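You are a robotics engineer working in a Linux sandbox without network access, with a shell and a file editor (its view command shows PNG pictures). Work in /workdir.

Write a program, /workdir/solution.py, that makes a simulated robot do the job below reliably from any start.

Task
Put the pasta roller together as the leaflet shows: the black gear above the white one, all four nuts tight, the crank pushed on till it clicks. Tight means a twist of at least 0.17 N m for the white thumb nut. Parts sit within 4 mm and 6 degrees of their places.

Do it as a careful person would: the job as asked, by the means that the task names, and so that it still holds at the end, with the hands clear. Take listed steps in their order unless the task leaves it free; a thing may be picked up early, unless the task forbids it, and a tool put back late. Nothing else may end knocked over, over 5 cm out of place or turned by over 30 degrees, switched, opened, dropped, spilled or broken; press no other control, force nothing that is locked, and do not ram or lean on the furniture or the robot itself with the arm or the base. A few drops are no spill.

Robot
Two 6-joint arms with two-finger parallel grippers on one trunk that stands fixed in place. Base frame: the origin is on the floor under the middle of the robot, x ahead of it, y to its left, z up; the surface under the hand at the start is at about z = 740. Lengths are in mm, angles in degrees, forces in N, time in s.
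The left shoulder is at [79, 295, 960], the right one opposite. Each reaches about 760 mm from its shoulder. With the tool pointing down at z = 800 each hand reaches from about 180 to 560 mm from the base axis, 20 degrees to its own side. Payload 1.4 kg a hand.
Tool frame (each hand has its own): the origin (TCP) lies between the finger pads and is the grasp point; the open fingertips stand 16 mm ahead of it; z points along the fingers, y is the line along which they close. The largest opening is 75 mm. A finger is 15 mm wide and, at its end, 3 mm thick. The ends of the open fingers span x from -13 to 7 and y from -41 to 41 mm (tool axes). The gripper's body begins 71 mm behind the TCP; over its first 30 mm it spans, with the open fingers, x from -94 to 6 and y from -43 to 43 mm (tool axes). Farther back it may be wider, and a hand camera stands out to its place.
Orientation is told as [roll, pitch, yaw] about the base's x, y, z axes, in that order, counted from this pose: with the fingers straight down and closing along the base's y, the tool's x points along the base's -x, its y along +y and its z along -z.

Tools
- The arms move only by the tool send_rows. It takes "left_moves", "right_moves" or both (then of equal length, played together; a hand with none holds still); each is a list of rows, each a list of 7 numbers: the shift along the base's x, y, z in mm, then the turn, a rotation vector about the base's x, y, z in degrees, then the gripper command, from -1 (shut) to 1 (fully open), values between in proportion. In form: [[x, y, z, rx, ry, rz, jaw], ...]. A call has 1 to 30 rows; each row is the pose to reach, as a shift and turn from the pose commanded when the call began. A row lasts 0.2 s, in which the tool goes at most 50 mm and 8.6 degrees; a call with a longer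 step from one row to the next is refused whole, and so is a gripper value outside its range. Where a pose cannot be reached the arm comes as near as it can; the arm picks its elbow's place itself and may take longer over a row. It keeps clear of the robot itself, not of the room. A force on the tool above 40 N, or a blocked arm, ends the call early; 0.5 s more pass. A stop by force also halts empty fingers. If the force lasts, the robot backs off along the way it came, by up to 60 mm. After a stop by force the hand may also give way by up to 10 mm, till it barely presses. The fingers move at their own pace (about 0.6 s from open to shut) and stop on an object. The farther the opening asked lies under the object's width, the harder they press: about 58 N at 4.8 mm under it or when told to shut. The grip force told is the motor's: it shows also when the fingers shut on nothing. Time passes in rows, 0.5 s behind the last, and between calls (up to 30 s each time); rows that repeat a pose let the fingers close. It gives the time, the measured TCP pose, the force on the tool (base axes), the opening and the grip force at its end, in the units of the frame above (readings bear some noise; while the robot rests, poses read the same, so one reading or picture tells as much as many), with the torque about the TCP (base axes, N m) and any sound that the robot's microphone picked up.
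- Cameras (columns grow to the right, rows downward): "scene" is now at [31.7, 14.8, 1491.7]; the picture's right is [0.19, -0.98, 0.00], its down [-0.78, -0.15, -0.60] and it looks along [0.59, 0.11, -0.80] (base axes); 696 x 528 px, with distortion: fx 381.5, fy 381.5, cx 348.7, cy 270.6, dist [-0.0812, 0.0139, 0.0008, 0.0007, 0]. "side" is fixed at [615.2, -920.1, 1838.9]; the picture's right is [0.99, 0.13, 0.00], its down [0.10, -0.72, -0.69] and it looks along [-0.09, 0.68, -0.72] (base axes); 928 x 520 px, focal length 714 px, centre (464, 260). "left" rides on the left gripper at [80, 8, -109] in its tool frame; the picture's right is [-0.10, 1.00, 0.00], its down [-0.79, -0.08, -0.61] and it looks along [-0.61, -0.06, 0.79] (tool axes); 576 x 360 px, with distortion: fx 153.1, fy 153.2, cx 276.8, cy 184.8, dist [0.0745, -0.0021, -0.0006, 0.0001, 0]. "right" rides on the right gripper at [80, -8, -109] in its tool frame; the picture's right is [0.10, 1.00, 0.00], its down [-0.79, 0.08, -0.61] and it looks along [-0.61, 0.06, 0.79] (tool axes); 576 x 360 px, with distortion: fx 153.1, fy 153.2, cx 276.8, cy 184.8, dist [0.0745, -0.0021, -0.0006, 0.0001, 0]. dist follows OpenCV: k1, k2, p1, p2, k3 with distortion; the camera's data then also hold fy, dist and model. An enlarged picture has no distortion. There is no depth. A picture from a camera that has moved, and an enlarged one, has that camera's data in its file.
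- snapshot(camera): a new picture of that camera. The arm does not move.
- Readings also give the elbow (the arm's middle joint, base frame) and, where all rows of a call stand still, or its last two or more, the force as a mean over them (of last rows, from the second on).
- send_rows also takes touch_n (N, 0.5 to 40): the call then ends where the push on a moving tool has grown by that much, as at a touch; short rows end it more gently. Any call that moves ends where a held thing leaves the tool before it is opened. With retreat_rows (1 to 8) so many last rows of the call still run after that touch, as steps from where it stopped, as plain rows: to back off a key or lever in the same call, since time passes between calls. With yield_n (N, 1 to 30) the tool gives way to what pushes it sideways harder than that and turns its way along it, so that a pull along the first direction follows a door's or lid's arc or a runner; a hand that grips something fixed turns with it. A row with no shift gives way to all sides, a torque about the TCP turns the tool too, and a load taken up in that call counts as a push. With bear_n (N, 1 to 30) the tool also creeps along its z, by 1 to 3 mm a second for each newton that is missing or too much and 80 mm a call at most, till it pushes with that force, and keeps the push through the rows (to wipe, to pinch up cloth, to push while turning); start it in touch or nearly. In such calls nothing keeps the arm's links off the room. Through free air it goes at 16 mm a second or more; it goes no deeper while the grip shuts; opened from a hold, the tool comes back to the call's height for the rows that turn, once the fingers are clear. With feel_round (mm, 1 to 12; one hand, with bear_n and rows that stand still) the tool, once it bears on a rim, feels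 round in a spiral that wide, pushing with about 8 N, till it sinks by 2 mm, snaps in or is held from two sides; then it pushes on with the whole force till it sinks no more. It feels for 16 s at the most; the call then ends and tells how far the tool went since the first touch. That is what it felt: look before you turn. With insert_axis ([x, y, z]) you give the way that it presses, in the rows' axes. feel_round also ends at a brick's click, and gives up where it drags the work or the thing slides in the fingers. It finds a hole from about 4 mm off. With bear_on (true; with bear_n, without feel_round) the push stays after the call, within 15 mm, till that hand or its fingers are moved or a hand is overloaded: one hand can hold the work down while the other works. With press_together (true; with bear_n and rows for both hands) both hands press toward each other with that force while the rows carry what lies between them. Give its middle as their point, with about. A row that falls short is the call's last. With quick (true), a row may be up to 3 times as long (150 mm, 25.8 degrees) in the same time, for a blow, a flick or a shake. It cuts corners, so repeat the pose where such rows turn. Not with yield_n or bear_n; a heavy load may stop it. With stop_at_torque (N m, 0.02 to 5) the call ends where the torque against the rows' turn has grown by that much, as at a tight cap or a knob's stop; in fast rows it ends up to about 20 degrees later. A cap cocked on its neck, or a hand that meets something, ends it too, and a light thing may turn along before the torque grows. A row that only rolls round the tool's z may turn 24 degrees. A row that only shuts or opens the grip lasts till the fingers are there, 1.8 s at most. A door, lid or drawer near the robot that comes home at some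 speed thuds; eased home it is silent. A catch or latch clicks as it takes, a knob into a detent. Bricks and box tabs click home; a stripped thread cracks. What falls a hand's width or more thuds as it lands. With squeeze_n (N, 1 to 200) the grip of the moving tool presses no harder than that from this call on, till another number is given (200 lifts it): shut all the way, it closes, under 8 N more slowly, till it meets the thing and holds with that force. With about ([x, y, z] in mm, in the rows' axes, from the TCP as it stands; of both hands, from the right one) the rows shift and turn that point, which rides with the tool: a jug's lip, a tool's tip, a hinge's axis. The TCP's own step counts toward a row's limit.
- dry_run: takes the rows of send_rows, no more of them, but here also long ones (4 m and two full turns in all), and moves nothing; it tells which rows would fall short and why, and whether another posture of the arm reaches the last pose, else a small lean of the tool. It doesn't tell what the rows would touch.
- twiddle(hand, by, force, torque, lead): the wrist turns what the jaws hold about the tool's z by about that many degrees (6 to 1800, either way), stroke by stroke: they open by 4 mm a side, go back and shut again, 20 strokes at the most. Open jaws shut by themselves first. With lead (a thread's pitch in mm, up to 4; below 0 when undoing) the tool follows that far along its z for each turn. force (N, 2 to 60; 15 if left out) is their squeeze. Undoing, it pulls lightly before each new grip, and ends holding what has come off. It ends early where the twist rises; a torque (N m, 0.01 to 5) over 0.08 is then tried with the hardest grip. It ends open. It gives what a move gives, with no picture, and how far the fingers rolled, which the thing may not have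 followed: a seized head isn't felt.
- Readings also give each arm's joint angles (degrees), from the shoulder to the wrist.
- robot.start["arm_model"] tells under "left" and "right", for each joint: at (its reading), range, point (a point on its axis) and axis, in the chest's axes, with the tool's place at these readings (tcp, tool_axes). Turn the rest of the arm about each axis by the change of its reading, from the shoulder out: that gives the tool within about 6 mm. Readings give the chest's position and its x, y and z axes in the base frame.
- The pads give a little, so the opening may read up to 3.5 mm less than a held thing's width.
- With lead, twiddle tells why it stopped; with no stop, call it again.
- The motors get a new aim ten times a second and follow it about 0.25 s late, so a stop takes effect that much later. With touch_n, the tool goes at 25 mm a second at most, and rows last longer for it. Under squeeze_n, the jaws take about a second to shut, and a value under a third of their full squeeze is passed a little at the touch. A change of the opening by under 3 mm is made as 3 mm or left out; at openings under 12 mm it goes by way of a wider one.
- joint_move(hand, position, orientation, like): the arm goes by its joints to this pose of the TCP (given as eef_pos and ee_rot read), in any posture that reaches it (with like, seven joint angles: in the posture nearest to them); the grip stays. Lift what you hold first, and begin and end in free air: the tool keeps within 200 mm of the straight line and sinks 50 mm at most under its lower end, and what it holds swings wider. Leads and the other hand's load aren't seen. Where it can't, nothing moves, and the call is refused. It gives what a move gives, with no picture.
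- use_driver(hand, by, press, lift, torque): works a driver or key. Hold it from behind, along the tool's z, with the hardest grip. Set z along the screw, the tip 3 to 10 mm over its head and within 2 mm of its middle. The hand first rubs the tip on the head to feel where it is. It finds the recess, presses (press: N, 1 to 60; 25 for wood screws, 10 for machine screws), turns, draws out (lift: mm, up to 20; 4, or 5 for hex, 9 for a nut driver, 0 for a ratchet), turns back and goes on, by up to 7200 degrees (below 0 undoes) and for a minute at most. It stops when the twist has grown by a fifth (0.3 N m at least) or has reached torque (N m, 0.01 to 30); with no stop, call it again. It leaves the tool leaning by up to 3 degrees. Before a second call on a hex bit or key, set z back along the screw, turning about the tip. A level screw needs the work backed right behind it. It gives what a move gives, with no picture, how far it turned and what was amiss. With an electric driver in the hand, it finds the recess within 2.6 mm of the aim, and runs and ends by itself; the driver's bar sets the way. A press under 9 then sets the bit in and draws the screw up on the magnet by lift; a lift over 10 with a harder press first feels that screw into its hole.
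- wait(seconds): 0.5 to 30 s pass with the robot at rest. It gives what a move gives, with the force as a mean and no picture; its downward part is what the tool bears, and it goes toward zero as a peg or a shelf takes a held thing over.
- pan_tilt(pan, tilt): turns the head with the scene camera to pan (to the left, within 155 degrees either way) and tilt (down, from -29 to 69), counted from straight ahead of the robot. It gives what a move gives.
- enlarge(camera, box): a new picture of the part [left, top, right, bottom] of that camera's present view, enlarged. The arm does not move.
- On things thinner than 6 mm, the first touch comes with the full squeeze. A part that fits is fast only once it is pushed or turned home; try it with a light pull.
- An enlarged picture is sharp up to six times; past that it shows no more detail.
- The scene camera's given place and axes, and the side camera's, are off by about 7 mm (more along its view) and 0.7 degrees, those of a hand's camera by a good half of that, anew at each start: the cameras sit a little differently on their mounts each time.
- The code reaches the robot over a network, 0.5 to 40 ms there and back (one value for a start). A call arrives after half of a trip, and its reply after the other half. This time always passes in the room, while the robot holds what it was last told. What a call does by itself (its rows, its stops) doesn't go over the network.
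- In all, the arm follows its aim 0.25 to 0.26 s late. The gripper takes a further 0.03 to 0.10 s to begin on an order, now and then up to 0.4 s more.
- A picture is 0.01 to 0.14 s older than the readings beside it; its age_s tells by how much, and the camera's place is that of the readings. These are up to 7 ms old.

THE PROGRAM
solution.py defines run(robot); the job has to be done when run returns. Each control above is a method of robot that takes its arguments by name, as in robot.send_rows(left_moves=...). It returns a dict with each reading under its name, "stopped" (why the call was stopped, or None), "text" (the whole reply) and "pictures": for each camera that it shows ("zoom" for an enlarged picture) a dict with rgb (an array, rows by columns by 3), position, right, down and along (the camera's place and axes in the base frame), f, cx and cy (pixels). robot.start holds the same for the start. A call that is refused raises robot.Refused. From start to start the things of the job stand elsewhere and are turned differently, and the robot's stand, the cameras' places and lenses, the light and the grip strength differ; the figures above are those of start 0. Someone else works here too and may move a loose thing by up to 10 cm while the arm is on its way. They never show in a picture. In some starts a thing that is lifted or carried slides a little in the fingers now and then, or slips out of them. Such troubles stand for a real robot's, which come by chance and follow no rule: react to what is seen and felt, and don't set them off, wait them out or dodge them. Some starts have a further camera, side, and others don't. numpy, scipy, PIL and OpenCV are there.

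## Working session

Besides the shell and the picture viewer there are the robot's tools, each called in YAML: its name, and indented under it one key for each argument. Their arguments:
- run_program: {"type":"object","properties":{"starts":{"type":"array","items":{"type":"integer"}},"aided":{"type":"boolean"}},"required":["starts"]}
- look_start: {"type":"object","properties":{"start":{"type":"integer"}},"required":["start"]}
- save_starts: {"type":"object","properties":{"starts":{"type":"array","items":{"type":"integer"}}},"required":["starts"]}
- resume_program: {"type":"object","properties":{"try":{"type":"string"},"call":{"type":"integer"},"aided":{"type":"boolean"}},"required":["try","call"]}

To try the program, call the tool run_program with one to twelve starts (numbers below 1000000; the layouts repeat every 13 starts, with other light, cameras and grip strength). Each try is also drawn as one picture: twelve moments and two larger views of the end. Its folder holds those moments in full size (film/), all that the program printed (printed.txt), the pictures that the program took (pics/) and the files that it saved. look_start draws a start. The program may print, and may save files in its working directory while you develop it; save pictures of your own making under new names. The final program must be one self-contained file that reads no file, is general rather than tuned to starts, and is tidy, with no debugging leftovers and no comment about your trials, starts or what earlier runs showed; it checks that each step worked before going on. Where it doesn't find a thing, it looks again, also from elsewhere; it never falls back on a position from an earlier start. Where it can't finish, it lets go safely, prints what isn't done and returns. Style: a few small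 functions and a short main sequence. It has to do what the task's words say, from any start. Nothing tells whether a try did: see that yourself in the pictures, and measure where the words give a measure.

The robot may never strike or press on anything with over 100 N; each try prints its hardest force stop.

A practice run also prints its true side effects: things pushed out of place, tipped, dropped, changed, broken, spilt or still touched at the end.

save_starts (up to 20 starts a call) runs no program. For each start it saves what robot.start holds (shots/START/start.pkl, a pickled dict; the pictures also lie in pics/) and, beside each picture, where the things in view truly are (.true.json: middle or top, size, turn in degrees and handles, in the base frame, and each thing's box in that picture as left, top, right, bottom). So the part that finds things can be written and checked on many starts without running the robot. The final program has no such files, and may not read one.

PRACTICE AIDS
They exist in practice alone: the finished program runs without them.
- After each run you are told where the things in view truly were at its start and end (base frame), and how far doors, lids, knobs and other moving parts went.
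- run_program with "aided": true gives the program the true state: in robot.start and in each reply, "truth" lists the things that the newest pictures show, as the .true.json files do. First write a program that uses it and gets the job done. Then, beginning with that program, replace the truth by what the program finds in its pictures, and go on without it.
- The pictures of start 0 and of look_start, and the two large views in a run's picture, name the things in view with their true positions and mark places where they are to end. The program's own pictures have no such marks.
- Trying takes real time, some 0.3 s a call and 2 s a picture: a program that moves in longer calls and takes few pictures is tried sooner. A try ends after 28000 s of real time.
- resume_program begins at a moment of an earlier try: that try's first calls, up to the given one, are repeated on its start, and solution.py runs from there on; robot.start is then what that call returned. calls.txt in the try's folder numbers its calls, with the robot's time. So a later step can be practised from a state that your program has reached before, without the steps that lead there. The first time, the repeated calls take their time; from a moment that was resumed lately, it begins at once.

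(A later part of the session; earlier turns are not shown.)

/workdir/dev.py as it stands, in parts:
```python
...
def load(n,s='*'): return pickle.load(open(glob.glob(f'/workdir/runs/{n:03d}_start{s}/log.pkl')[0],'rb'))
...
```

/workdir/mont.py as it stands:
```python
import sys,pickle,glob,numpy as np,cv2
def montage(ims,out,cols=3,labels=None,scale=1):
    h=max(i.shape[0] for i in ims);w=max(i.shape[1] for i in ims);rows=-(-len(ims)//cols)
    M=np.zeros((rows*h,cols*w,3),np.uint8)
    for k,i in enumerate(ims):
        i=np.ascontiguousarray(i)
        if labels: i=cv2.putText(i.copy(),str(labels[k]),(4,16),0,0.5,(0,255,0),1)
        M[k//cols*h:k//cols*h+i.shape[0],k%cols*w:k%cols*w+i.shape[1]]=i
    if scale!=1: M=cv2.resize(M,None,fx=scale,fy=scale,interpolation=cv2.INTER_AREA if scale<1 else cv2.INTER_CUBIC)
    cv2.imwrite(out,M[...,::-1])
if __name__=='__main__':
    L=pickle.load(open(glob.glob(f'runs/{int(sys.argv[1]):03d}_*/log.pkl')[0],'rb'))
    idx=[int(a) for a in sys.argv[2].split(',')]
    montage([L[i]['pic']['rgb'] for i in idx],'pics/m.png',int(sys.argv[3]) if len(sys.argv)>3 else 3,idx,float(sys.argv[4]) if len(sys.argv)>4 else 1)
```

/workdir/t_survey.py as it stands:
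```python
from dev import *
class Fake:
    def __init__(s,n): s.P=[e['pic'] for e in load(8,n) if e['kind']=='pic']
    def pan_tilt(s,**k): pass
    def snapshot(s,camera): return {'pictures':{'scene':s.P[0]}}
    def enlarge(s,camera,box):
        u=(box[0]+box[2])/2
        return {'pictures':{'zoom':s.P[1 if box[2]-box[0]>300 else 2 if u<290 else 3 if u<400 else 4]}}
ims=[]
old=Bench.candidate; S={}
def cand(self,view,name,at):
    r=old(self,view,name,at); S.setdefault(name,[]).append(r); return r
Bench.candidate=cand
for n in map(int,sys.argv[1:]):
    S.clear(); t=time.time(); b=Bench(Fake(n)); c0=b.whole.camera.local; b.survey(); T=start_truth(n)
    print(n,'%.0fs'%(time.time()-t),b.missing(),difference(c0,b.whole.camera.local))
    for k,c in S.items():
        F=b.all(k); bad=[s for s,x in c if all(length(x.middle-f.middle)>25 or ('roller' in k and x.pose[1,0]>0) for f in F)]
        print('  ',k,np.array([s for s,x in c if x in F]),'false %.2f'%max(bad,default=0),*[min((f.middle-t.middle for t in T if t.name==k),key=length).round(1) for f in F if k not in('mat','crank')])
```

```bash
cd /workdir && cat src/h_job.py src/zdev.py build.py lg ed.py vm.py
```

```text
# ---------------------------------------------------------------- handling parts

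WORK_PLACE = pose((335, 85, TABLE_Z), turn(-90 * Z))  # where both hands reach all over the frame
FEET = 110  # how far the frame's feet are from its middle
Seat = namedtuple("Seat", "name place entry")  # in the frame's axes, with the height from which the fit is close
SEATS = [Seat("tray", (0, 0, 13.6), 4.3),
         *[Seat("feed table", (0, y, 13.6), 8.5) for y in (60, -60)],
         *[Seat("block", (x, 0, 46.1), 69) for x in (-80, 80)], Seat("white roller", (0, 0, 73.1), 22),
         *[Seat("block", (x, 0, 80.1), 35) for x in (-80, 80)], Seat("black roller", (0, 0, 107.1), 22),
         *[Seat("bridge", (x, 0, 115), 22) for x in (-80, 80)]]


def post_gaps(at):
    """The ways that the frame's two near posts still have to go."""
    posts = [middle for middle, _, _ in KINDS["frame"].pinches]
    return (apply(WORK_PLACE, posts) - apply(at, posts)) * (X + Y)


def towed(at, post):
    """The poses that the frame takes by itself while one post is drawn, till it is there or turned too far."""
    way = []
    while len(way) < 100:
        gaps = post_gaps(at)
        pull, lever = gaps[post] - 0.3 * gaps[1 - post], at[:3, :3] @ KINDS["frame"].pinches[post][0]
        spin = np.degrees(np.cross(lever, 3 * unit(pull))[2] / FEET ** 2)
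        if length(pull) < 3 or turn_of(at @ inverse(WORK_PLACE))[2] * np.sign(spin) > 24:
            break
        at = pose(at[:3, 3] + 3 * unit(pull), turn(spin * Z) @ at[:3, :3])
        way.append(at)
    return way


class Job:
    def __init__(self, robot):
        self.arms = [Arm(robot, "left", 1), Arm(robot, "right", -1)]
        for arm in self.arms:
            arm.prepare()
        self.bench = Bench(robot)
        self.things = self.bench.things

    def get_bearings(self):
        """Finds the things, and lets each hand see its side of the bench."""
        self.bench.survey()
        self.frame, = self.bench.all("frame")
        if self.frame.pose[1, 0] > 0:
            self.frame.local = self.frame.local @ turned(180 * Z)
        for arm in self.arms[::-1]:
            self.use(arm)
            mat = min(self.bench.all("mat"), key=lambda thing: length(thing.middle - arm.shoulder[:3, 3]))
            x, y, _ = mat.middle - arm.shoulder[:3, 3]
            for q in [(0, -5, 120, 45, 0, 0), (0, 45, 48, 75, 0, 85), (-28, 25, 85, 62, 0, 0)]:
                arm.travel(np.multiply(q, [arm.side, 1, 1, 1, 1, arm.side]) + np.eye(6)[0] * np.degrees(np.arctan2(y, x)), self.things)
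                self.look(arm, mat)

    def look(self, arm, thing, points=None, slack=2):
        """Measures where the hand is beside a thing, and how a part sits in the hand."""
        view = arm.whole.enlarged(arm.robot, thing.vertices if points is None else points, 35)
        near = [other for other in self.things if other not in (thing, arm.held) and length(other.middle - thing.middle) < 200]
        if thing is not arm.held:
            arm.locate(view, [thing, *near], {thing: lying(thing, slack, 50 * slack / length(thing.shape.half))})
        if arm.held:
            loose = {arm.held: leeway([2.5, 0.5, 2.5, 1.5, 4, 1], arm.held, arm.tool.pose)}
            fit = Fit([view], [arm.held], loose, [thing, *near, *arm.bodies()[:3]]).seek()
            if fit.score() < 0.4:
                raise Setback(f"the {arm.held.name} does not show in the hand")

    def use(self, arm):
        """Takes the other hand out of the way."""
        for other in self.arms:
            if other is not arm and np.abs(other.q - other.rest).max() > 5:
                other.travel(other.rest, self.things)

    def take(self, move):
        """Shuts a hand on a part."""
        part, arm, grip, _ = move
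        self.use(arm)
        hovers = (grip.tool @ pose(-back * Z) for back in range(25, 200, 5))
        hover = next(at for at in hovers if clearance(hand_bodies(Body(None, part.pose @ at), grip.width - 4), [part]) > 15)
        arm.jaw = opening(grip.width, True)
        arm.travel(arm.joints_at(part.pose @ hover), self.things)
        self.look(arm, part)
        arm.descend(part.pose @ hover @ pose(8 * Z), part.pose @ grip.tool)
        arm.grip(0)
        if not grip.width - 4.5 < arm.width < grip.width + 5:
            raise Setback(f"the fingers missed the {part.name}")
        arm.held = part
        part.put_on(arm.tool)
        part.local[1, 3] += (inverse(grip.tool) - part.local)[1] @ grip.tool[:, 3]

    def let_go(self, arm, carrier=None):
        arm.relax()
        part, width, arm.held = arm.held, arm.width, None
        part.put_on(carrier)
        arm.grip(opening(width + 1, False))
        aways = (arm.tool.pose @ pose(-back * Z) for back in range(15, 200, 5))
        arm.glide(next(at for at in aways if clearance(hand_bodies(Body(None, at), width - 4), [part]) > 8), pace=25)

    def fetch_frame(self):
        """Draws the frame to the work place, by one post after the other."""
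        frame = self.frame
        for _ in range(8):
            gaps = length(post_gaps(frame.pose))
            if gaps.max() < 12:
                return
            ways = [(post, towed(frame.pose, post)) for post in np.argsort(-gaps)]
            moves = ((best_move(self.arms, frame, grips(frame, [KINDS["frame"].pinches[post]]), way[-1:], self.things, -20), way) for post, way in ways)
            move, way = next((move, way) for move, way in moves if move)
            self.take(move)
            tools = np.array(way) @ inverse(frame.local)
            move.arm.follow(move.arm.joints_at(tools), pace=15, push=18 * unit(tools[-1, :3, 3] - move.arm.tool.pose[:3, 3]))
            self.let_go(move.arm)
            frame.local = lain(frame, TABLE_Z)
            self.look(move.arm, frame, slack=10)

    def set_down(self, move):
        self.take(move)
        part, arm, _, goal = move
        arm.travel(arm.joints_at(pose(18 * Z) @ goal @ inverse(part.local)), self.things)
        self.look(arm, part)
        arm.glide(pose(6 * Z) @ goal @ inverse(part.local), pace=15)
        arm.glide(pose(-1.5 * Z) @ goal @ inverse(part.local), pace=6, push=-2 * Z)
        self.let_go(arm)
        part.local = lain(part, TABLE_Z)

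    def rake(self, part):
        """Draws a part nearer with the fingertips."""
        arm = min(self.arms, key=lambda arm: length(part.middle - arm.shoulder[:3, 3]))
        self.use(arm)
        tool, outward = rake_pose(arm, part)
        arm.jaw = min(0.55 * np.ptp(part.vertices @ tool[:3, 1]), 75)
        arm.travel(arm.joints_at(pose(25 * Z - 10 * outward) @ tool), self.things)
        self.look(arm, part)
        tool, outward = rake_pose(arm, part)
        others, pull = [thing for thing in self.things if thing is not part and thing.name != "mat"], 0 * Z
        while length((part.middle + pull - arm.shoulder[:3, 3])[:2]) > 505 and length(pull) < 130 \
                and clearance([Body(part.shape, pose(pull - 5 * outward) @ part.pose)], others) > 15:
            pull = pull - 5 * outward
        arm.descend(pose(18 * Z) @ tool, tool)
        arm.glide(pose(pull - 6 * outward - 2 * Z) @ tool, pose(pull + 18 * Z) @ tool, pace=15)
        part.local = pose(pull) @ part.local
        self.look(arm, part, slack=6)

    def choose(self, seat):
        """The way to bring a loose part to its seat. A part that lies awkwardly is first put handy."""
        goals = [self.frame.pose @ pose(seat.place) @ turned(twin) for twin in KINDS[seat.name].twins]
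        for _ in range(3):
            parts = sorted((part for part in self.bench.all(seat.name) if not part.carrier), key=lambda part: part.middle[0])
            if move := direct_move(self.arms, parts[0], goals, self.things, seat.entry):
                return move
            if move := handier_move(self.arms, parts[0], goals, self.things, seat.entry):
                self.set_down(move)
            else:
                self.rake(parts[0])
        raise Setback(f"no way to take the {seat.name}")

    def mount(self, seat):
        move = self.choose(seat)
        goal = Body(None, inverse(self.frame.pose) @ move.goal, self.frame)
        self.take(move)
        move.arm.travel(move.arm.joints_at(pose((seat.entry + 12) * Z) @ goal.pose @ inverse(move.part.local)), self.things)
        self.enter(move.arm, goal, seat.entry)
        self.press_home(move.arm, goal)
        self.let_go(move.arm, self.frame)

    def enter(self, arm, goal, entry):
        """Lowers the held part on the rim of its seat, and slides it across till it drops in."""
        part, drag = arm.held, 1.5
        for attempt in range(4):
            self.look(arm, self.frame, np.vstack([part.vertices, apply(pose(entry * Z) @ goal.pose, part.shape.vertices)]), 1)
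            rim = pose(entry * Z) @ goal.pose @ inverse(part.local)
            if attempt == 0:
                arm.glide(pose(6 * Z) @ rim, pose(-2 * Z) @ rim, pace=5)
            for sweep in range(4):
                gap = (part.pose - goal.pose)[:3, 3] - entry * Z
                if gap[2] < -2:
                    return
                across = unit(0.2 * attempt * spokes(Z, 4)[sweep] - gap * (X + Y))
                arm.glide(pose(gap * (X + Y) + (length(gap[:2]) + 1.5) * across - Z) @ rim, pace=1.5, push=drag * across - 5 * Z)
                drag = np.clip(drag + 0.25 * (1.5 - (part.pose - goal.pose)[:3, 3] @ across), 0, 7)
        raise Setback(f"the {part.name} does not go in")

    def press_home(self, arm, goal):
        part = arm.held
        home = goal.pose @ inverse(part.local)
        arm.glide(home, pace=12, push=-4 * Z)
        for force in (7, 10, 14):
            if (part.pose - goal.pose)[2, 3] < 1.2:
                return
            arm.play(arm.joints_at(np.array([pose(0.6 * force * spoke) @ home for spoke in [*spokes(Z, 7), 0 * Z]])), -force * Z)
            self.look(arm, self.frame, part.vertices, 1)
        raise Setback(f"the {part.name} does not go home")


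def steps(job):
    return [job.get_bearings, job.fetch_frame, *[partial(job.mount, seat) for seat in SEATS]]


# ================================================================ dev harness
import pickle as _pk, json as _js, os as _os, time as _tm, traceback as _tb, re as _re
np.set_printoptions(precision=2, suppress=True, linewidth=220)
_F = open('log.txt', 'w'); _S = dict(calls=0, t=0, n=0, truth=None)
_os.makedirs('v', exist_ok=True)
def log(*a): print('%d %.0fs' % (_S['calls'], _S['t']), *a, file=_F, flush=True)
class _Robot:
    def __init__(s, r): s._r = r; s.start = r.start; s.Refused = r.Refused
    def __getattr__(s, n):
        f = getattr(s._r, n)
        def g(**k):
            try: r = f(**k)
            except s._r.Refused as e:
                log('REFUSED', n, str(e)[:300]); raise
            _S['calls'] += 1; _S['t'] = r.get('time_s', _S['t'])
            if r.get('truth'): _S['truth'] = r['truth']
            extra = [l for l in r['text'].split('\n') if l.strip() and not _re.match(r'(left|right)(_| joints allow)|time_s|chest|head pan', l)]
            if extra and n not in ('enlarge', 'snapshot'): log('TEXT', n, ' | '.join(extra)[:400])
            return r
        return g
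_SH = [k.shape for k in KINDS.values()] + FINGERS + [PALM, MOTOR, CAMERA_MOUNT] + [b.shape for b in FURNITURE]
class _P(_pk.Pickler):
    def persistent_id(s, o):
        if isinstance(o, _Robot): return 'robot'
        if isinstance(o, Shape) and o in _SH: return _SH.index(o)
        if isinstance(o, type) and globals().get(o.__name__) is o and o.__name__ in ('Job', 'Arm', 'Bench', 'Body', 'View', 'Grip', 'Move', 'Shape'): return o.__name__
def _load(path, robot):
    class U(_pk.Unpickler):
        def persistent_load(s, i): return robot if i == 'robot' else _SH[i] if isinstance(i, int) else globals()[i]
    return U(open(path, 'rb')).load()
def _wrap(cls, name):
    def deco(f):
        old = getattr(cls, name) if cls else globals()[name]
        new = lambda *a, **k: f(old, *a, **k)
        setattr(cls, name, new) if cls else globals().__setitem__(name, new)
    return deco
def _draw(fit):
    v = fit.views[0]
    if not hasattr(v, '_im'):
        _S['n'] += 1; v._n = _S['calls']; v._im = v.image.astype(np.uint8)
    for o in fit.outlines:
        for p, k in zip(o.pixels(), o.match(1.0)[1]):
            cv2.circle(v._im, tuple(np.round(p * 16).astype(int)), 6, (0, 255, 0) if k > 0.4 else (255, 0, 255), -1, cv2.LINE_AA, 4)
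    cv2.imwrite('v/%d.jpg' % v._n, v._im[..., ::-1])
@_wrap(Fit, 'seek')
def _(old, s, *a):
    cam = s.views[0].camera.name
    if cam != 'scene' and _CFG.get('fits'):
        _P(open('v/%d_%s.pkl' % (_S['calls'], s.seen[0].name.split(' ')[-1]), 'wb')).dump((s.views, s.seen, s.others, s.loose, s.stiffness))
    t = _tm.process_time(); r = old(s, *a)
    if cam != 'scene':
        _draw(s); log('  fit', cam, s.seen[0].name, 'f%.0f score %.2f/%.2f' % (s.views[0].f, s.score(s.seen[0]), s.score()), *[difference(p, b.local) for p, b in zip(s.priors, s.loose)], 'cpu %.1f' % (_tm.process_time() - t))
    return r
@_wrap(Arm, 'play')
def _(old, s, stops, *a, **k):
    q0 = s.q; r = old(s, stops, *a, **k); T = s.tool_at(stops[-1])
    log('  go', s.name[0], len(stops), T[:3, 3].round(0), 'err', (s.tool.pose - T)[:3, 3].round(1), 'dq', s.q - stops[-1], 'sd', s.sides.round(0), 'w', s.width, 'F', np.round(s.reply[s.name + '_contact_force']))
    _MOV.append((s.name, q0, np.array(stops), s.q, s.sides, s.aim, s.held and s.held.name, k.get('push', a[0] if a else None)))
    return r
@_wrap(Arm, 'grip')
def _(old, s, w, **k):
    old(s, w, **k); log('  grip', s.name[0], round(w, 1), s.width, s.reply[s.name + '_finger_force'])
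@_wrap(None, 'best_move')
def _(old, arms, part, *a, **k):
    t = _tm.process_time(); m = old(arms, part, *a, **k)
    log(' plan', part.name, part.middle.round(0), m and (m.arm.name, m.grip.width, m.grip.tool[:3, 3], m.grip.tool[:3, 2], 'q', m.arm.joints_at(part.pose @ m.grip.tool).round(), 'to', m.goal[:3, 3].round(0), m.arm.joints_at(m.goal @ m.grip.tool).round()), 'cpu %.1f' % (_tm.process_time() - t))
    return m
@_wrap(Bench, 'find')
def _(old, s, name, *a, **k):
    r = old(s, name, *a, **k); log(' found', name, *[np.r_[b.middle, turn_of(b.pose)].round(0) for b in r]); return r
@_wrap(Setback, '__init__')
def _(old, s, *a):
    log('SETBACK', *a); Exception.__init__(s, *a)
_MOV = []
def run(robot):
    global _CFG
    _CFG = _js.loads(_CONFIG); robot = _Robot(robot); first = 0
    start = _re.search(r'start(\d+)', _os.getcwd()).group(1)
    if 'from' in _CFG:
        run_no, first = _CFG['from'].get(start) if isinstance(_CFG['from'], dict) else _CFG['from']
        job, _S['calls'] = _load('/workdir/runs/%03d_start%s/ck%d.pkl' % (run_no, start, first), robot)
    else:
        job = Job(robot)
    try:
        for k in _CFG.get('steps', {}).get(start) or range(first, min(len(steps(job)), _CFG.get('to', 99))):
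            log('STEP', k)
            try:
                globals()[k](job) if isinstance(k, str) else persist(job, steps(job)[k]) if _CFG.get('persist') else steps(job)[k]()
            except Setback:
                if not _CFG.get('skip'): raise
                for a in job.arms:
                    if a.held:
                        p = a.held; a.glide(pose(20 * Z) @ a.tool.pose); a.travel(np.array([38. * a.side, 24, 122, 34, 0, 0]), job.things); job.let_go(a); job.things.remove(p)
            if not isinstance(k, str):
                _P(open('ck%d.pkl' % (k + 1), 'wb')).dump((job, _S['calls'])); log('CK', k + 1)
    except Exception:
        log(_tb.format_exc()); print(_tb.format_exc()[-300:])
    finally:
        _pk.dump(_MOV, open('mov.pkl', 'wb'))
@_wrap(Job, 'enter')
def _(old, s, arm, goal, entry):
    _S['goal'] = goal, entry; old(s, arm, goal, entry)
@_wrap(Job, 'let_go')
def _(old, *a):
    _S['goal'] = None; old(*a)
def _gap(s):
    if _S.get('goal') and s.held:
        g, e = _S['goal']; fr = inverse(g.carrier.pose)[:3, :3]
        log('    GAP', fr @ (s.held.pose - g.pose)[:3, 3] - e * Z, fr @ turn_of(s.held.pose @ inverse(g.pose)))
@_wrap(Arm, 'play')
def _(old, s, *a, **k):
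    old(s, *a, **k); _gap(s)
@_wrap(Job, 'look')
def _(old, s, arm, *a, **k):
    old(s, arm, *a, **k); _gap(arm)
@_wrap(Arm, 'see')
def _(old, s, p):
    T = s.tool.pose; v = old(s, p)
    if stride(T, s.tool.pose) > 1: log('  STILL MOVING', difference(T, s.tool.pose))
    return v
import sys,glob,os
src=''.join(open(f).read() for f in sorted(glob.glob('/workdir/src/[a-y]_*.py')))
if len(sys.argv)>1:
    src+='\n_CONFIG=%r\n'%sys.argv[1]+open('/workdir/src/zdev.py').read()
    if os.path.exists('/workdir/src/zexp.py'): src+=open('/workdir/src/zexp.py').read()
compile(src,'s','exec'); open('/workdir/solution.py','w').write(src); print(src.count('\n'),'lines')
#!/bin/bash
# lg run start from to [grep -v pattern]
f=runs/$(printf %03d $1)_start$2/log.txt
awk -v a=$3 -v b=$4 '$1+0>=a && $1+0<=b' $f | sed -e 's/array//g' -e 's/ sd \[[^]]*\]//' -e 's/ cpu [0-9.]*//' -e 's/  */ /g' -e 's/\[ /[/g' -e 's/\. / /g' -e 's/\.\]/]/g' -e 's/[(),]//g' -e 's/ \]/]/g' | grep -v -E "${5:-zzzz}" | cut -c1-200
def sub(f,*pairs):
    p='/workdir/src/'+f; s=open(p).read()
    for a,b in zip(pairs[::2],pairs[1::2]):
        assert s.count(a)==1,(f,s.count(a),a)
        s=s.replace(a,b)
    open(p,'w').write(s)
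def fn(f,name,new):
    """replace a def (function or method) by name"""
    import re
    p='/workdir/src/'+f; s=open(p).read()
    m=list(re.finditer(r'^( *)def '+name+r'\(',s,re.M)); assert len(m)==1,(name,len(m)); m=m[0]
    n=len(m.group(1)); e=re.compile(r'\n\n+ {0,%d}\S'%n).search(s,m.end()); end=e.start() if e else len(s.rstrip('\n'))
    open(p,'w').write(s[:m.start()]+new.strip('\n')+s[end:] if new else s[:m.start()].rstrip('\n')+s[end:])
import sys,glob,cv2
from mont import montage
# vm.py run start:call,call start:call ... [cols]
ims=[];L=[];cols=3;sc=1
for a in sys.argv[2:]:
    if a[0]=='x': sc=float(a[1:]); continue
    if ':' not in a: cols=int(a); continue
    s,c=a.split(':'); d='runs/%03d_start%s/v/'%(int(sys.argv[1]),s)
    al=sorted(int(f.split('/')[-1][:-4]) for f in glob.glob(d+'*.jpg'))
    for k in (al if not c else c.split(',')):
        k=int(k); k=al[k] if k<0 else k
        ims.append(cv2.imread(d+'%d.jpg'%k)[...,::-1]); L.append(f'{s}:{k}')
montage(ims,'pics/m.png',cols,L,sc)
```

```bash
cd /workdir && ./lg 12 0 20 200 | head -70
```

```text
20 31s go l 8 [338 365 933] err [-2.6 1.5 -1.6] dq [0.47 -0.42 0.74 -0.32 -0.36 -0.99] w 75.0 F [3 2 1]
21 31s fit left mat f377 score 0.82/0.78 [0.37 -3.11 -12.78 -0.63 -4.68 -7.23] [3.33 3.14 0.01 0 0.01 0.1]
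22 34s go l 11 [555 380 985] err [0.1 2.5 -0.4] dq [0.16 -0.07 0.2 -0.3 0.35 -0.02] w 75.0 F [-8 -2 -2]
23 34s fit left mat f276 score 0.70/0.60 [2.24 -2.28 11.82 -1.88 0.68 -0.25] [-2.53 -0.53 0 -0 0 0.03]
24 37s go l 13 [418 197 938] err [-1 0.3 -0.2] dq [0.21 -0.13 0.25 -0.01 -0.51 -0.09] w 75.0 F [5 -1 1]
25 37s fit left mat f277 score 0.95/0.82 [2.15 -6.3 3.46 -0.8 -0.79 0.27] [0.03 -2.1 0 -0 0 -0.12]
25 37s CK 1
25 37s STEP 1
25 37s plan frame [518 103 808] 'left' 16 [-80  -28.66 73.83] [0  0.21 -0.98] 'q' [-13. 57. 59. 57. -2. -12] 'to' [395. 106. 740] [-22. 21. 121. 34. 7. 38]
26 40s go l 7 [497 195 907] err [-3.5 -0.5 -0.1] dq [-0.18 -0.83 1.49 -0.46 0.07 0.02] w 33.6 F [-6 -0 -1]
27 40s fit left frame f277 score 0.83/0.83 [0.25 -0.86 2.54 -0.45 0.1 0.07] [-1.34 -0.78 0 0 -0 -0.03]
28 42s go l 10 [515 189 814] err [-1.3 -0 -0.8] dq [0.02 0.19 -0.18 0.39 -0.08 0.26] w 33.6 F [2 0 2]
29 43s grip l 0 16.0 58.3
30 49s go l 24 [334 168 814] err [31.4 -0.3 -4.3] dq [-0.66 1.03 0.36 -8.55 4.48 -3.1] w 16.8 F [21 -3 -0]
32 52s grip l 23.8 23.7 0.1
33 54s go l 6 [344 158 886] err [0.4 1.9 -0.7] dq [0.35 -0.2 0.46 -0.51 -0.08 -0.21] w 23.7 F [-0 0 -1]
34 54s fit left frame f266 score 0.82/0.82 [0.47 -0.09 0.62 0.9 -1.11 -0.27] [0.4 6.96 -0 -0 0.01 1.38]
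34 54s plan frame [438 105 809] 'left' 16 [80  -28.25 77.93] [0  0.1  -0.99] 'q' [-31. 61. 49. 71. 3. 47] 'to' [354. 82. 740] [-43. 40. 89. 52. 1. 29]
35 57s go l 13 [453 5 914] err [-4.9 4.1 -10.7] dq [0.09 -0.18 2.79 -0.52 -0.03 0.01] w 33.6 F [7 -4 3]
36 57s fit left frame f264 score 0.13/0.13 [4.58 -2.25 0.94 0.38 0 -0.03] [-3.91 3.71 -0 -0 0 0.35]
36 57s SETBACK the frame does not show where it was
36 57s Traceback most recent call last:
```

```bash
cd /workdir && ./lg 12 6 22 75 'TEXT joint_move' | head -90
```

```text
22 35s go l 11 [546 342 963] err [-0.8 -2.2 -2.6] dq [-0.33 -0.6 1.59 -1.06 0.26 -0.02] w 75.0 F [-6 -2 -2]
23 35s fit left mat f278 score 0.68/0.73 [-2.55 0.5 5.4 -0.13 -0.04 0.26] [3.96 2.54 -0.02 0 0 -0.2]
24 38s go l 13 [402 187 932] err [-0.5 -0.9 -1.6] dq [-0.05 0.39 -0.18 0.18 -0.16 0.3] w 75.0 F [2 -1 1]
25 38s fit left mat f272 score 0.94/0.82 [-3.73 2.23 3.37 -0.3 -0.25 -0] [-1.39 0.11 0 0 -0 0.01]
25 38s CK 1
25 38s STEP 1
25 38s plan frame [531 83 809] 'left' 16 [-80  -28.66 73.83] [0  0.21 -0.98] 'q' [-15. 53. 65. 49. -0. 6] 'to' [422. 95. 740] [-22. 24. 115. 31. 7. 48]
26 40s go l 7 [500 171 907] err [1.1 1 -0.9] dq [0.22 0.26 -0.24 -0.01 -0.27 -0.25] w 33.4 F [-4 1 -1]
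27 40s fit left frame f277 score 0.82/0.82 [0.17 1.49 -0 -0.22 -0.1 0.06] [-1.8 -0.29 -0 -0 0 0.03]
28 43s go l 10 [519 169 814] err [-2.8 -1.1 -0.9] dq [-0.18 0.15 -0.08 0.57 -0.01 0.29] w 33.4 F [-0 0 2]
29 45s go l 8 [521 170 815] err [-0.6 0.4 0.4] dq [0.02 -0.02 -0.04 0.23 0.01 -0.11] w 33.4 F [-6 1 1]
30 46s grip l 0 15.9 49.8
31 51s go l 20 [364 157 814] err [33.8 -3.7 -2.6] dq [-0.5 0.76 0.3 -9.04 3.52 -2.84] w 16.8 F [22 -1 -0]
33 54s grip l 23.7 23.7 0.0
34 56s go l 6 [374 147 888] err [-0.3 -1.1 -0.7] dq [-0.18 0.03 0.13 -0.15 0.08 0.59] w 23.7 F [0 0 -2]
35 56s fit left frame f271 score 0.80/0.80 [0.04 1.67 1.05 0.23 -0.38 0.04] [-0.64 6.97 -0.01 -0 0.01 0.99]
35 56s plan frame [468 93 809] None
35 56s plan frame [468 93 809] 'left' 16 [-80. -27. 78] [0. 0. -1] 'q' [-16. 40. 89. 50. -1. 42] 'to' [462. 95. 740] [-16. 38. 92. 49. -1. 43]
36 59s go l 9 [412 156 914] err [-0.8 -0.6 -0.8] dq [-0.15 0.16 -0.05 0.14 0.04 0.02] w 32.7 F [-4 2 -0]
37 59s fit left frame f290 score 0.88/0.88 [-0.39 0.03 0.4 -0 -0.45 -0.02] [0.19 -0.83 0 -0 0 0]
38 61s go l 10 [411 156 818] err [0.6 0.4 -0.2] dq [0.15 0.12 -0.13 0.01 -0.17 -0.11] w 32.7 F [0 0 1]
39 62s grip l 0 15.9 49.9
40 64s go l 4 [405 156 817] err [0.4 -1.7 -0.7] dq [-0.3 -0.38 0.71 -1.23 -0.17 -1.51] w 16.0 F [15 4 6]
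42 66s grip l 23.0 23.0 0.1
43 68s go l 6 [407 157 902] err [-0.7 -0.5 -0.8] dq [-0.08 0.19 -0.08 0.16 -0.06 0.02] w 23.0 F [-1 0 -2]
44 68s fit left frame f282 score 0.86/0.86 [0.04 0.04 1 0.08 -0.08 -0] [1.44 0.68 0 -0 0 0.08]
44 68s plan frame [467 92 809] None
44 68s plan frame [467 92 809] 'left' 16 [-80. -27. 78] [0. 0. -1] 'q' [-16. 39. 89. 50. -1. 42] 'to' [461. 93. 740] [-17. 38. 92. 49. -1. 43]
45 70s go l 7 [411 155 913] err [-1.2 -0.7 -0.8] dq [-0.07 -0.17 0.48 -0.3 -0.2 0.02] w 33.0 F [-4 1 -1]
46 70s fit left frame f291 score 0.87/0.87 [0.14 -0.17 -0.23 -0.03 -0.11 0.02] [-0.44 0.26 -0 -0 -0 0.06]
47 73s go l 10 [411 156 818] err [0.4 -0.6 0.7] dq [-0.06 -0.09 -0.05 -0.01 -0.05 -0.05] w 33.0 F [1 0 1]
48 74s grip l 0 15.9 50.0
49 76s go l 4 [403 155 818] err [1.5 -0.6 -0.4] dq [-0.24 -0.62 0.95 -1.62 0.17 -1.51] w 16.0 F [15 2 5]
51 78s grip l 23.0 23.0 0.1
52 80s go l 6 [405 155 903] err [0.4 -1.3 -2.3] dq [-0.14 0.55 -0.29 0.02 -0.05 0.15] w 23.0 F [-1 2 -2]
53 80s fit left frame f280 score 0.86/0.86 [0.04 0.02 0.59 0.09 -0.09 -0] [0.87 0.85 0 -0 0 0]
53 80s plan frame [467 93 809] None
53 80s plan frame [467 93 809] 'left' 16 [-80. -27. 78] [0. 0. -1] 'q' [-16. 39. 89. 50. -1. 42] 'to' [461. 94. 740] [-16. 38. 92. 49. -1. 43]
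54 82s go l 7 [411 156 913] err [-1.5 -1 -3.2] dq [-0.17 0.39 0.21 -0.08 -0.12 -0.13] w 33.0 F [-4 1 -1]
55 82s fit left frame f288 score 0.87/0.87 [-0.05 -0.05 -0.17 0.02 -0.16 -0.01] [-0.13 -0.15 -0 -0 0 -0.01]
56 85s go l 10 [411 156 818] err [0.8 -1.1 -1.9] dq [-0.05 0.39 -0.2 -0.19 -0.12 0.22] w 33.0 F [-0 -0 1]
57 87s go l 8 [410 157 819] err [-1.4 1.1 -2] dq [0.04 -0.08 0.63 -0.47 0.12 -0] w 33.0 F [0 -1 1]
58 89s go l 8 [412 155 820] err [-1.1 0.6 -1.5] dq [0.01 0.18 0.11 0.01 0.06 -0.04] w 33.0 F [-1 1 2]
59 90s grip l 0 15.9 50.3
60 92s go l 4 [403 155 818] err [0.8 -0.6 -1.1] dq [-0.09 -0.51 1.01 -1.63 -0.26 -1.64] w 16.1 F [15 2 4]
62 95s grip l 23.0 23.0 0.1
63 96s go l 6 [406 156 903] err [-0.2 0.7 -0.9] dq [0.09 0.15 0.01 0.05 0 -0.04] w 23.0 F [2 -2 -2]
64 96s fit left frame f282 score 0.85/0.85 [0.06 0.03 0.89 0.07 -0.02 -0] [0.41 1.77 0 -0 0 0.18]
64 96s plan frame [467 93 809] None
64 96s plan frame [467 93 809] 'left' 16 [-80. -27. 78] [0. 0. -1] 'q' [-16. 39. 89. 50. -1. 42] 'to' [461. 94. 740] [-16. 38. 92. 49. -1. 43]
65 99s go l 7 [411 156 913] err [-0.2 0.2 -0.2] dq [0.07 0.35 -0.44 0.47 -0.16 -0.18] w 33.0 F [-4 1 -1]
66 99s fit left frame f290 score 0.86/0.86 [-0.1 0.11 -0.48 0.03 -0.15 -0.02] [0.2 -0.29 -0 -0 0 -0.09]
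67 102s go l 11 [411 156 818] err [0.7 -1.4 -1] dq [-0.13 0.62 -0.78 0.51 -0.07 0.2] w 33.0 F [1 -1 1]
68 103s grip l 0 16.0 50.0
69 104s go l 4 [403 156 817] err [0.6 -0.5 -1.5] dq [-0.19 -0.35 0.85 -1.43 -0.02 -1.63] w 16.0 F [16 3 5]
71 107s grip l 22.9 22.9 0.0
72 108s go l 6 [407 156 902] err [0.9 0.5 -1.5] dq [0.11 0.41 -0.28 0.07 0.01 -0.01] w 22.9 F [0 0 -1]
73 108s fit left frame f280 score 0.85/0.85 [0.03 0.02 0.73 0.03 -0.07 -0] [0.85 0.61 0 -0 0 0.04]
73 108s plan frame [467 93 809] None
73 108s plan frame [467 93 809] 'left' 16 [-80. -27. 78] [0. 0. -1] 'q' [-16. 39. 89. 50. -1. 42] 'to' [461. 94. 740] [-16. 38. 92. 49. -1. 43]
74 111s go l 7 [411 156 913] err [-1.1 -0.5 -1] dq [-0.17 -0.17 0.49 -0.33 0.09 -0.02] w 32.9 F [-4 0 -0]
75 111s fit left frame f289 score 0.86/0.86 [0.07 -0.01 -0.64 -0 -0.08 0] [-0.06 0.08 -0 -0 -0 -0.01]
```

```bash
cd /workdir && python vm.py 12 0:34,36 9:-2,-1 2 && ./lg 12 9 0 500 'TEXT joint_move' | tail -14
```

```text
 ~~~~~~~~~^^^^^^^^^^^
 File "solution.py" line 1253 in <lambda>
 new = lambda *a **k: fold *a **k
 ~^^^^^^^^^^^^^^
 File "solution.py" line 1334 in _
 olds arm *a **k; _gaparm
 ~~~^^^^^^^^^^^^^^^^^
 File "solution.py" line 1080 in look
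 arm.locateview [thing *near] {thing: lyingthing slack 50 * slack / lengththing.shape.half}
 ~~~~~~~~~~^^^^^^^^^^^^^^^^^^^^^^^^^^^^^^^^^^^^^^^^^^^^^^^^^^^^^^^^^^^^^^^^^^^^^^^^^^^^^^^^^^^^^^^^^^^
 File "solution.py" line 814 in locate
 raise Setbackf"the {seen[0].name} does not show where it was"
<run_path>.Setback: the bridge does not show where it was
```

View /workdir/pics/m.png

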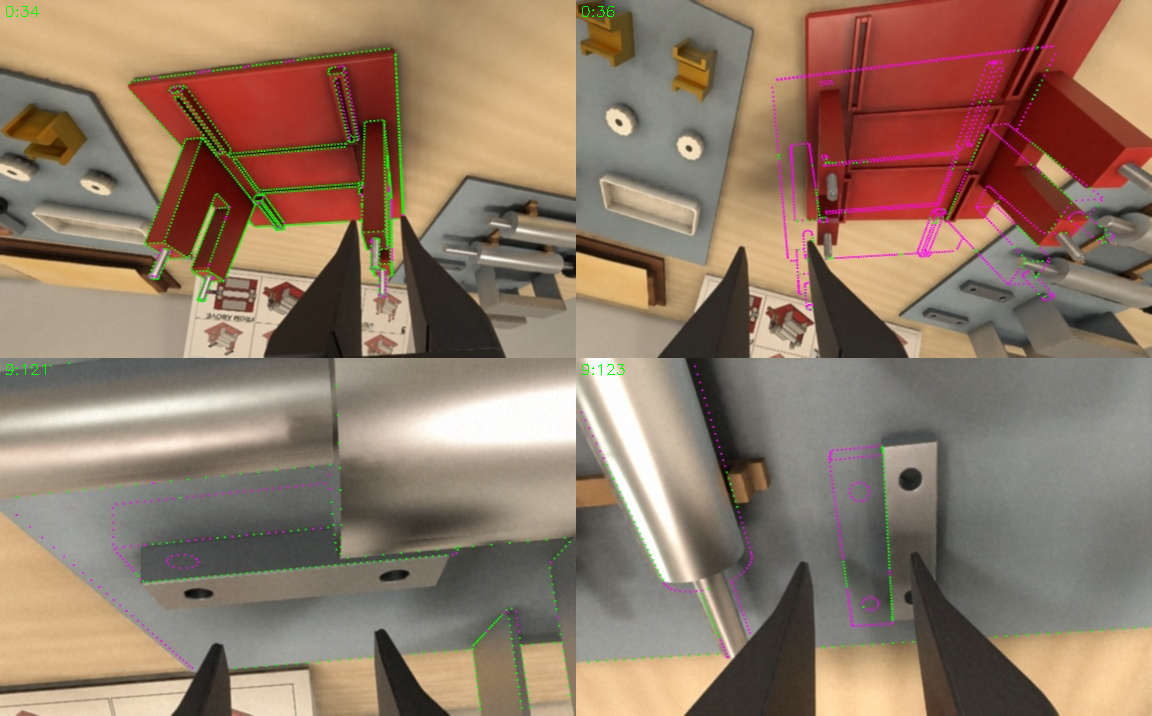

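View /workdir/start0/pics/000_scene.png

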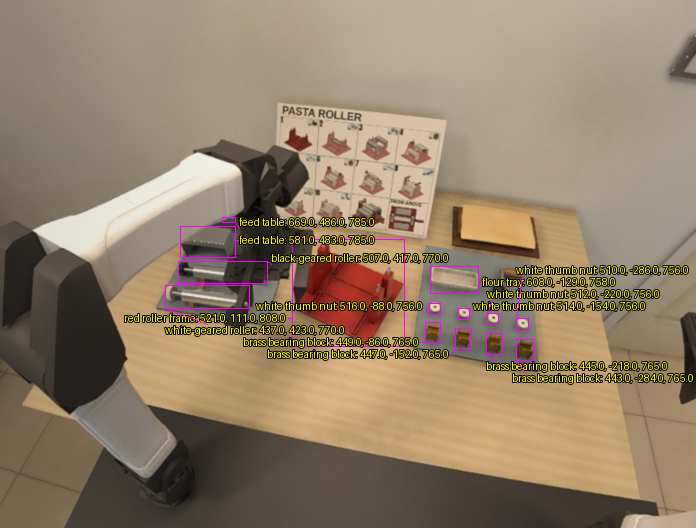

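```bash
cd /workdir && ls runs/012_start0 runs/012_start0/pics | head -70; cat runs/012_start0/calls.txt | tail -8; for f in runs/012_start0/pics/*.json; do echo $f $(python -c "
import json,sys;d=json.load(open('$f'));print({k:d[k] for k in d if k in ('position','along','age_s')})"); done | tail -4; cat dev.py; ./lg 12 9 112 123 'TEXT joint_move' | head -30
```

```text
runs/012_start0:
calls.txt
ck1.pkl
film
film.png
log.txt
mov.pkl
pics
printed.txt
solution.py
v

runs/012_start0/pics:
000_left.json
000_left.png
000_right.json
000_right.png
000_scene.json
000_scene.png
000_side.json
000_side.png
003_zoom.json
003_zoom.png
007_zoom.json
007_zoom.png
009_scene.json
009_scene.png
010_zoom.json
010_zoom.png
011_zoom.json
011_zoom.png
012_zoom.json
012_zoom.png
013_zoom.json
013_zoom.png
016_zoom.json
016_zoom.png
018_zoom.json
018_zoom.png
021_zoom.json
021_zoom.png
025_zoom.json
025_zoom.png
027_zoom.json
027_zoom.png
030_zoom.json
030_zoom.png
032_zoom.json
032_zoom.png
041_zoom.json
041_zoom.png
044_zoom.json
044_zoom.png
29 43.4 s send_rows
30 49.2 s send_rows
31 51.0 s send_rows
32 51.9 s send_rows
33 53.7 s send_rows
34 53.7 s enlarge
35 57.2 s send_rows
36 57.3 s enlarge
runs/012_start0/pics/030_zoom.json {'position': [330.4, 237.2, 1024.8], 'along': [0.6724, -0.2455, -0.6983], 'age_s': 0.033}
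runs/012_start0/pics/032_zoom.json {'position': [420.3, 253.5, 999.9], 'along': [0.6022, -0.3587, -0.7132], 'age_s': 0.024}
runs/012_start0/pics/041_zoom.json {'position': [239.1, 154.4, 956.8], 'along': [0.8048, 0.1586, -0.572], 'age_s': 0.038}
runs/012_start0/pics/044_zoom.json {'position': [365.9, 9.1, 1003.2], 'along': [0.6438, 0.1273, -0.7546], 'age_s': 0.032}
import pickle,glob,time,json,os,sys
for f in sorted(glob.glob('/workdir/src/[a-y]_*.py')): exec(compile(open(f).read(),f,'exec'))
from mont import montage
np.set_printoptions(precision=2,suppress=True,linewidth=170)
def rd(r,h): return pose(r[h+'_eef_pos'], Rotation.from_euler('xyz',r[h+'_ee_rot'],degrees=True).as_matrix()@DOWN)
def load(n,s='*'): return pickle.load(open(glob.glob(f'/workdir/runs/{n:03d}_start{s}/log.pkl')[0],'rb'))
def draw(view,outs,scale=1):
    im=cv2.resize(view.image.astype(np.uint8),None,fx=scale,fy=scale,interpolation=cv2.INTER_CUBIC)
    for o in outs:
        if o.view is not view or not len(o.points): continue
        o.search(4); g,w=o.match(1.0)
        for p,k in zip(o.pixels(),w):
            cv2.circle(im,tuple(np.round(((p+0.5)*scale-0.5)*16).astype(int)),int(10*max(1,scale*.8)),(0,255,0) if k>0.4 else (255,0,255),-1,cv2.LINE_AA,4)
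    return im
def truth_bodies(things):
    out=[]
    for t in things:
        n=t['name']; c=np.array(t['centre']); y=t['yaw']
        k=[k for k,w in (('frame','frame'),('tray','tray'),('feed table','feed'),('block','block'),('white roller','white-g'),('black roller','black-g'),('bridge','bridge'),('nut','nut'),('crank','crank')) if w in n][0]
        if 'roller' in k: T=pose(c,turn((y-90)*Z))@pose([5 if k[0]=='w' else -4,0,0])
        else: T=pose([c[0],c[1],t['foot_top_z'][0]],turn(y*Z))
        out.append(Body(KINDS[k].shape,T,name=k))
    return out
def start_truth(s):
    T={}
    for f in glob.glob(f'/workdir/shots/{s%13}/pics/*.true.json'):
        for t in json.load(open(f))['things']: T[(t['name'],tuple(t['centre']))]=t
    return truth_bodies(T.values())
112 187s go l 10 [350 164 894] err [-0.2 0 -1.6] dq [0.05 0.27 0.04 -0.11 -0.13 -0.11] w 17.0 F [0 -2 1]
112 187s GAP [0 -0.2 -3.61] [-0.24 -0.04 -0.08]
113 188s go l 5 [350 164 874] err [-0.3 0.2 -1.4] dq [0.02 0.47 -0.27 0.28 -0.03 -0.08] w 17.0 F [2 -1 8]
113 188s GAP [-0.24 -0.44 -23.49] [-0.46 0.15 -0.06]
115 190s grip l 24.0 24.0 0.0
116 192s go l 4 [348 164 893] err [-2 0.1 0.4] dq [-0.13 -0.39 0.43 0 0.05 0.23] w 24.0 F [0 0 -1]
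116 192s CK 12
116 192s STEP 12
116 192s plan bridge [656 359 753] None
116 192s plan bridge [656 359 753] None
116 192s plan bridge [656 359 753] None
116 192s plan bridge [656 359 753] None
116 192s plan bridge [656 359 753] None
116 192s plan bridge [656 359 753] None
116 192s plan bridge [656 359 753] None
117 195s go l 15 [663 359 792] err [-2.1 0.3 -5] dq [-0.01 0.27 0.42 -0.22 0.15 -0.2] w 41.0 F [4 -1 2]
118 195s fit left bridge f562 score 0.74/0.71 [2.12 -2.04 0.63 0.01 -0.02 0.19] [-0.87 -0.69 -0 0 0 0.1]
119 198s go l 9 [672 358 766] err [-1.3 -0.6 -0.1] dq [-0.05 -0.4 0.86 -0.48 0.13 0.39] w 41.0 F [-4 0 3]
120 203s go l 21 [577 357 785] err [1.4 -1.1 1.2] dq [-0.11 -0.01 -0.18 -0.03 -0.09 0.01] w 41.0 F [-3 -0 -2]
121 203s fit left bridge f521 score 0.43/0.57 [-1.26 0.64 1.63 -0.06 0.63 0.02] [-2.51 2.07 0 0 0 -0.22]
121 203s plan bridge [557 358 753] 'left' 18 [0  0  17.7] [0. 0. -1] 'q' [0. 69. 46. 68. 3. -87] 'to' [362. 4. 855] [-41. 46. 64. 71. 1. 42]
122 207s go l 17 [557 358 791] err [-4 -1.2 -4.2] dq [-0.15 -0.47 1.93 -0.91 0.1 0.02] w 36.0 F [-7 0 1]
123 207s fit left bridge f401 score 0.34/0.42 [0.68 1.38 -1.25 0.18 0.21 -0.25] [-0.88 0.05 0 -0 -0 0.1]
123 207s SETBACK the bridge does not show where it was
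123 207s Traceback most recent call last:
```

```bash
cd /workdir && ls runs/012_start0/v; cat t_r.py | head -40; cat runs/012_start0/printed.txt | tail -5; python - <<'E'
import cv2
im=cv2.imread('runs/012_start0/film.png'); print(im.shape)
E
```

```text
14.jpg
16.jpg
18.jpg
21.jpg
23.jpg
25.jpg
27.jpg
3.jpg
34.jpg
36.jpg
6.jpg
import sys; sys.argv=sys.argv[:1]
exec(open('t_survey.py').read())
import dev
dev.gear_matches=lambda v,b:True
for n in (6,8,9,10,12):
    S.clear(); F=Fake(n); b=Bench(F); b.survey()
    v=View(F.P[2],b.whole.camera)
    for nm in ('black roller','white roller'):
      for s,x in sorted(S[nm],key=lambda c:-c[0])[:4]:
        if s<0.45: continue
        o=[]
        for xs,r in (((-99,0,99),16),((-100,0,100),17.5)):
            g,d,e=(np.log(v.sample(v.project(apply(x.pose,k*X+r*spokes(X,80)))).sum(1)+30) for k in xs)
            o+=[np.percentile(abs(np.diff(g)),65),np.percentile(abs(np.diff(e)),65),np.median(g)-np.median(d)]
        print(n,nm,'%.2f'%s,x.middle.round(0),turn_of(x.pose)[2].round(),np.array(o))
    ~~~~~~~~~~^^^^^^^^^^^^^^^^^^^^^^^^^^^^^^^^^^^^^^^^^^^^^^^^^^^^^^^^^^^^^^^^^^^^^^^^^^^^^^^^^^^^^^^^^^^
  File "solution.py", line 814, in locate
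    raise Setback(f"the {seen[0].name} does not show where it was")
<run_path>.Setback: the frame does not show where it was

(1000, 1280, 3)
```

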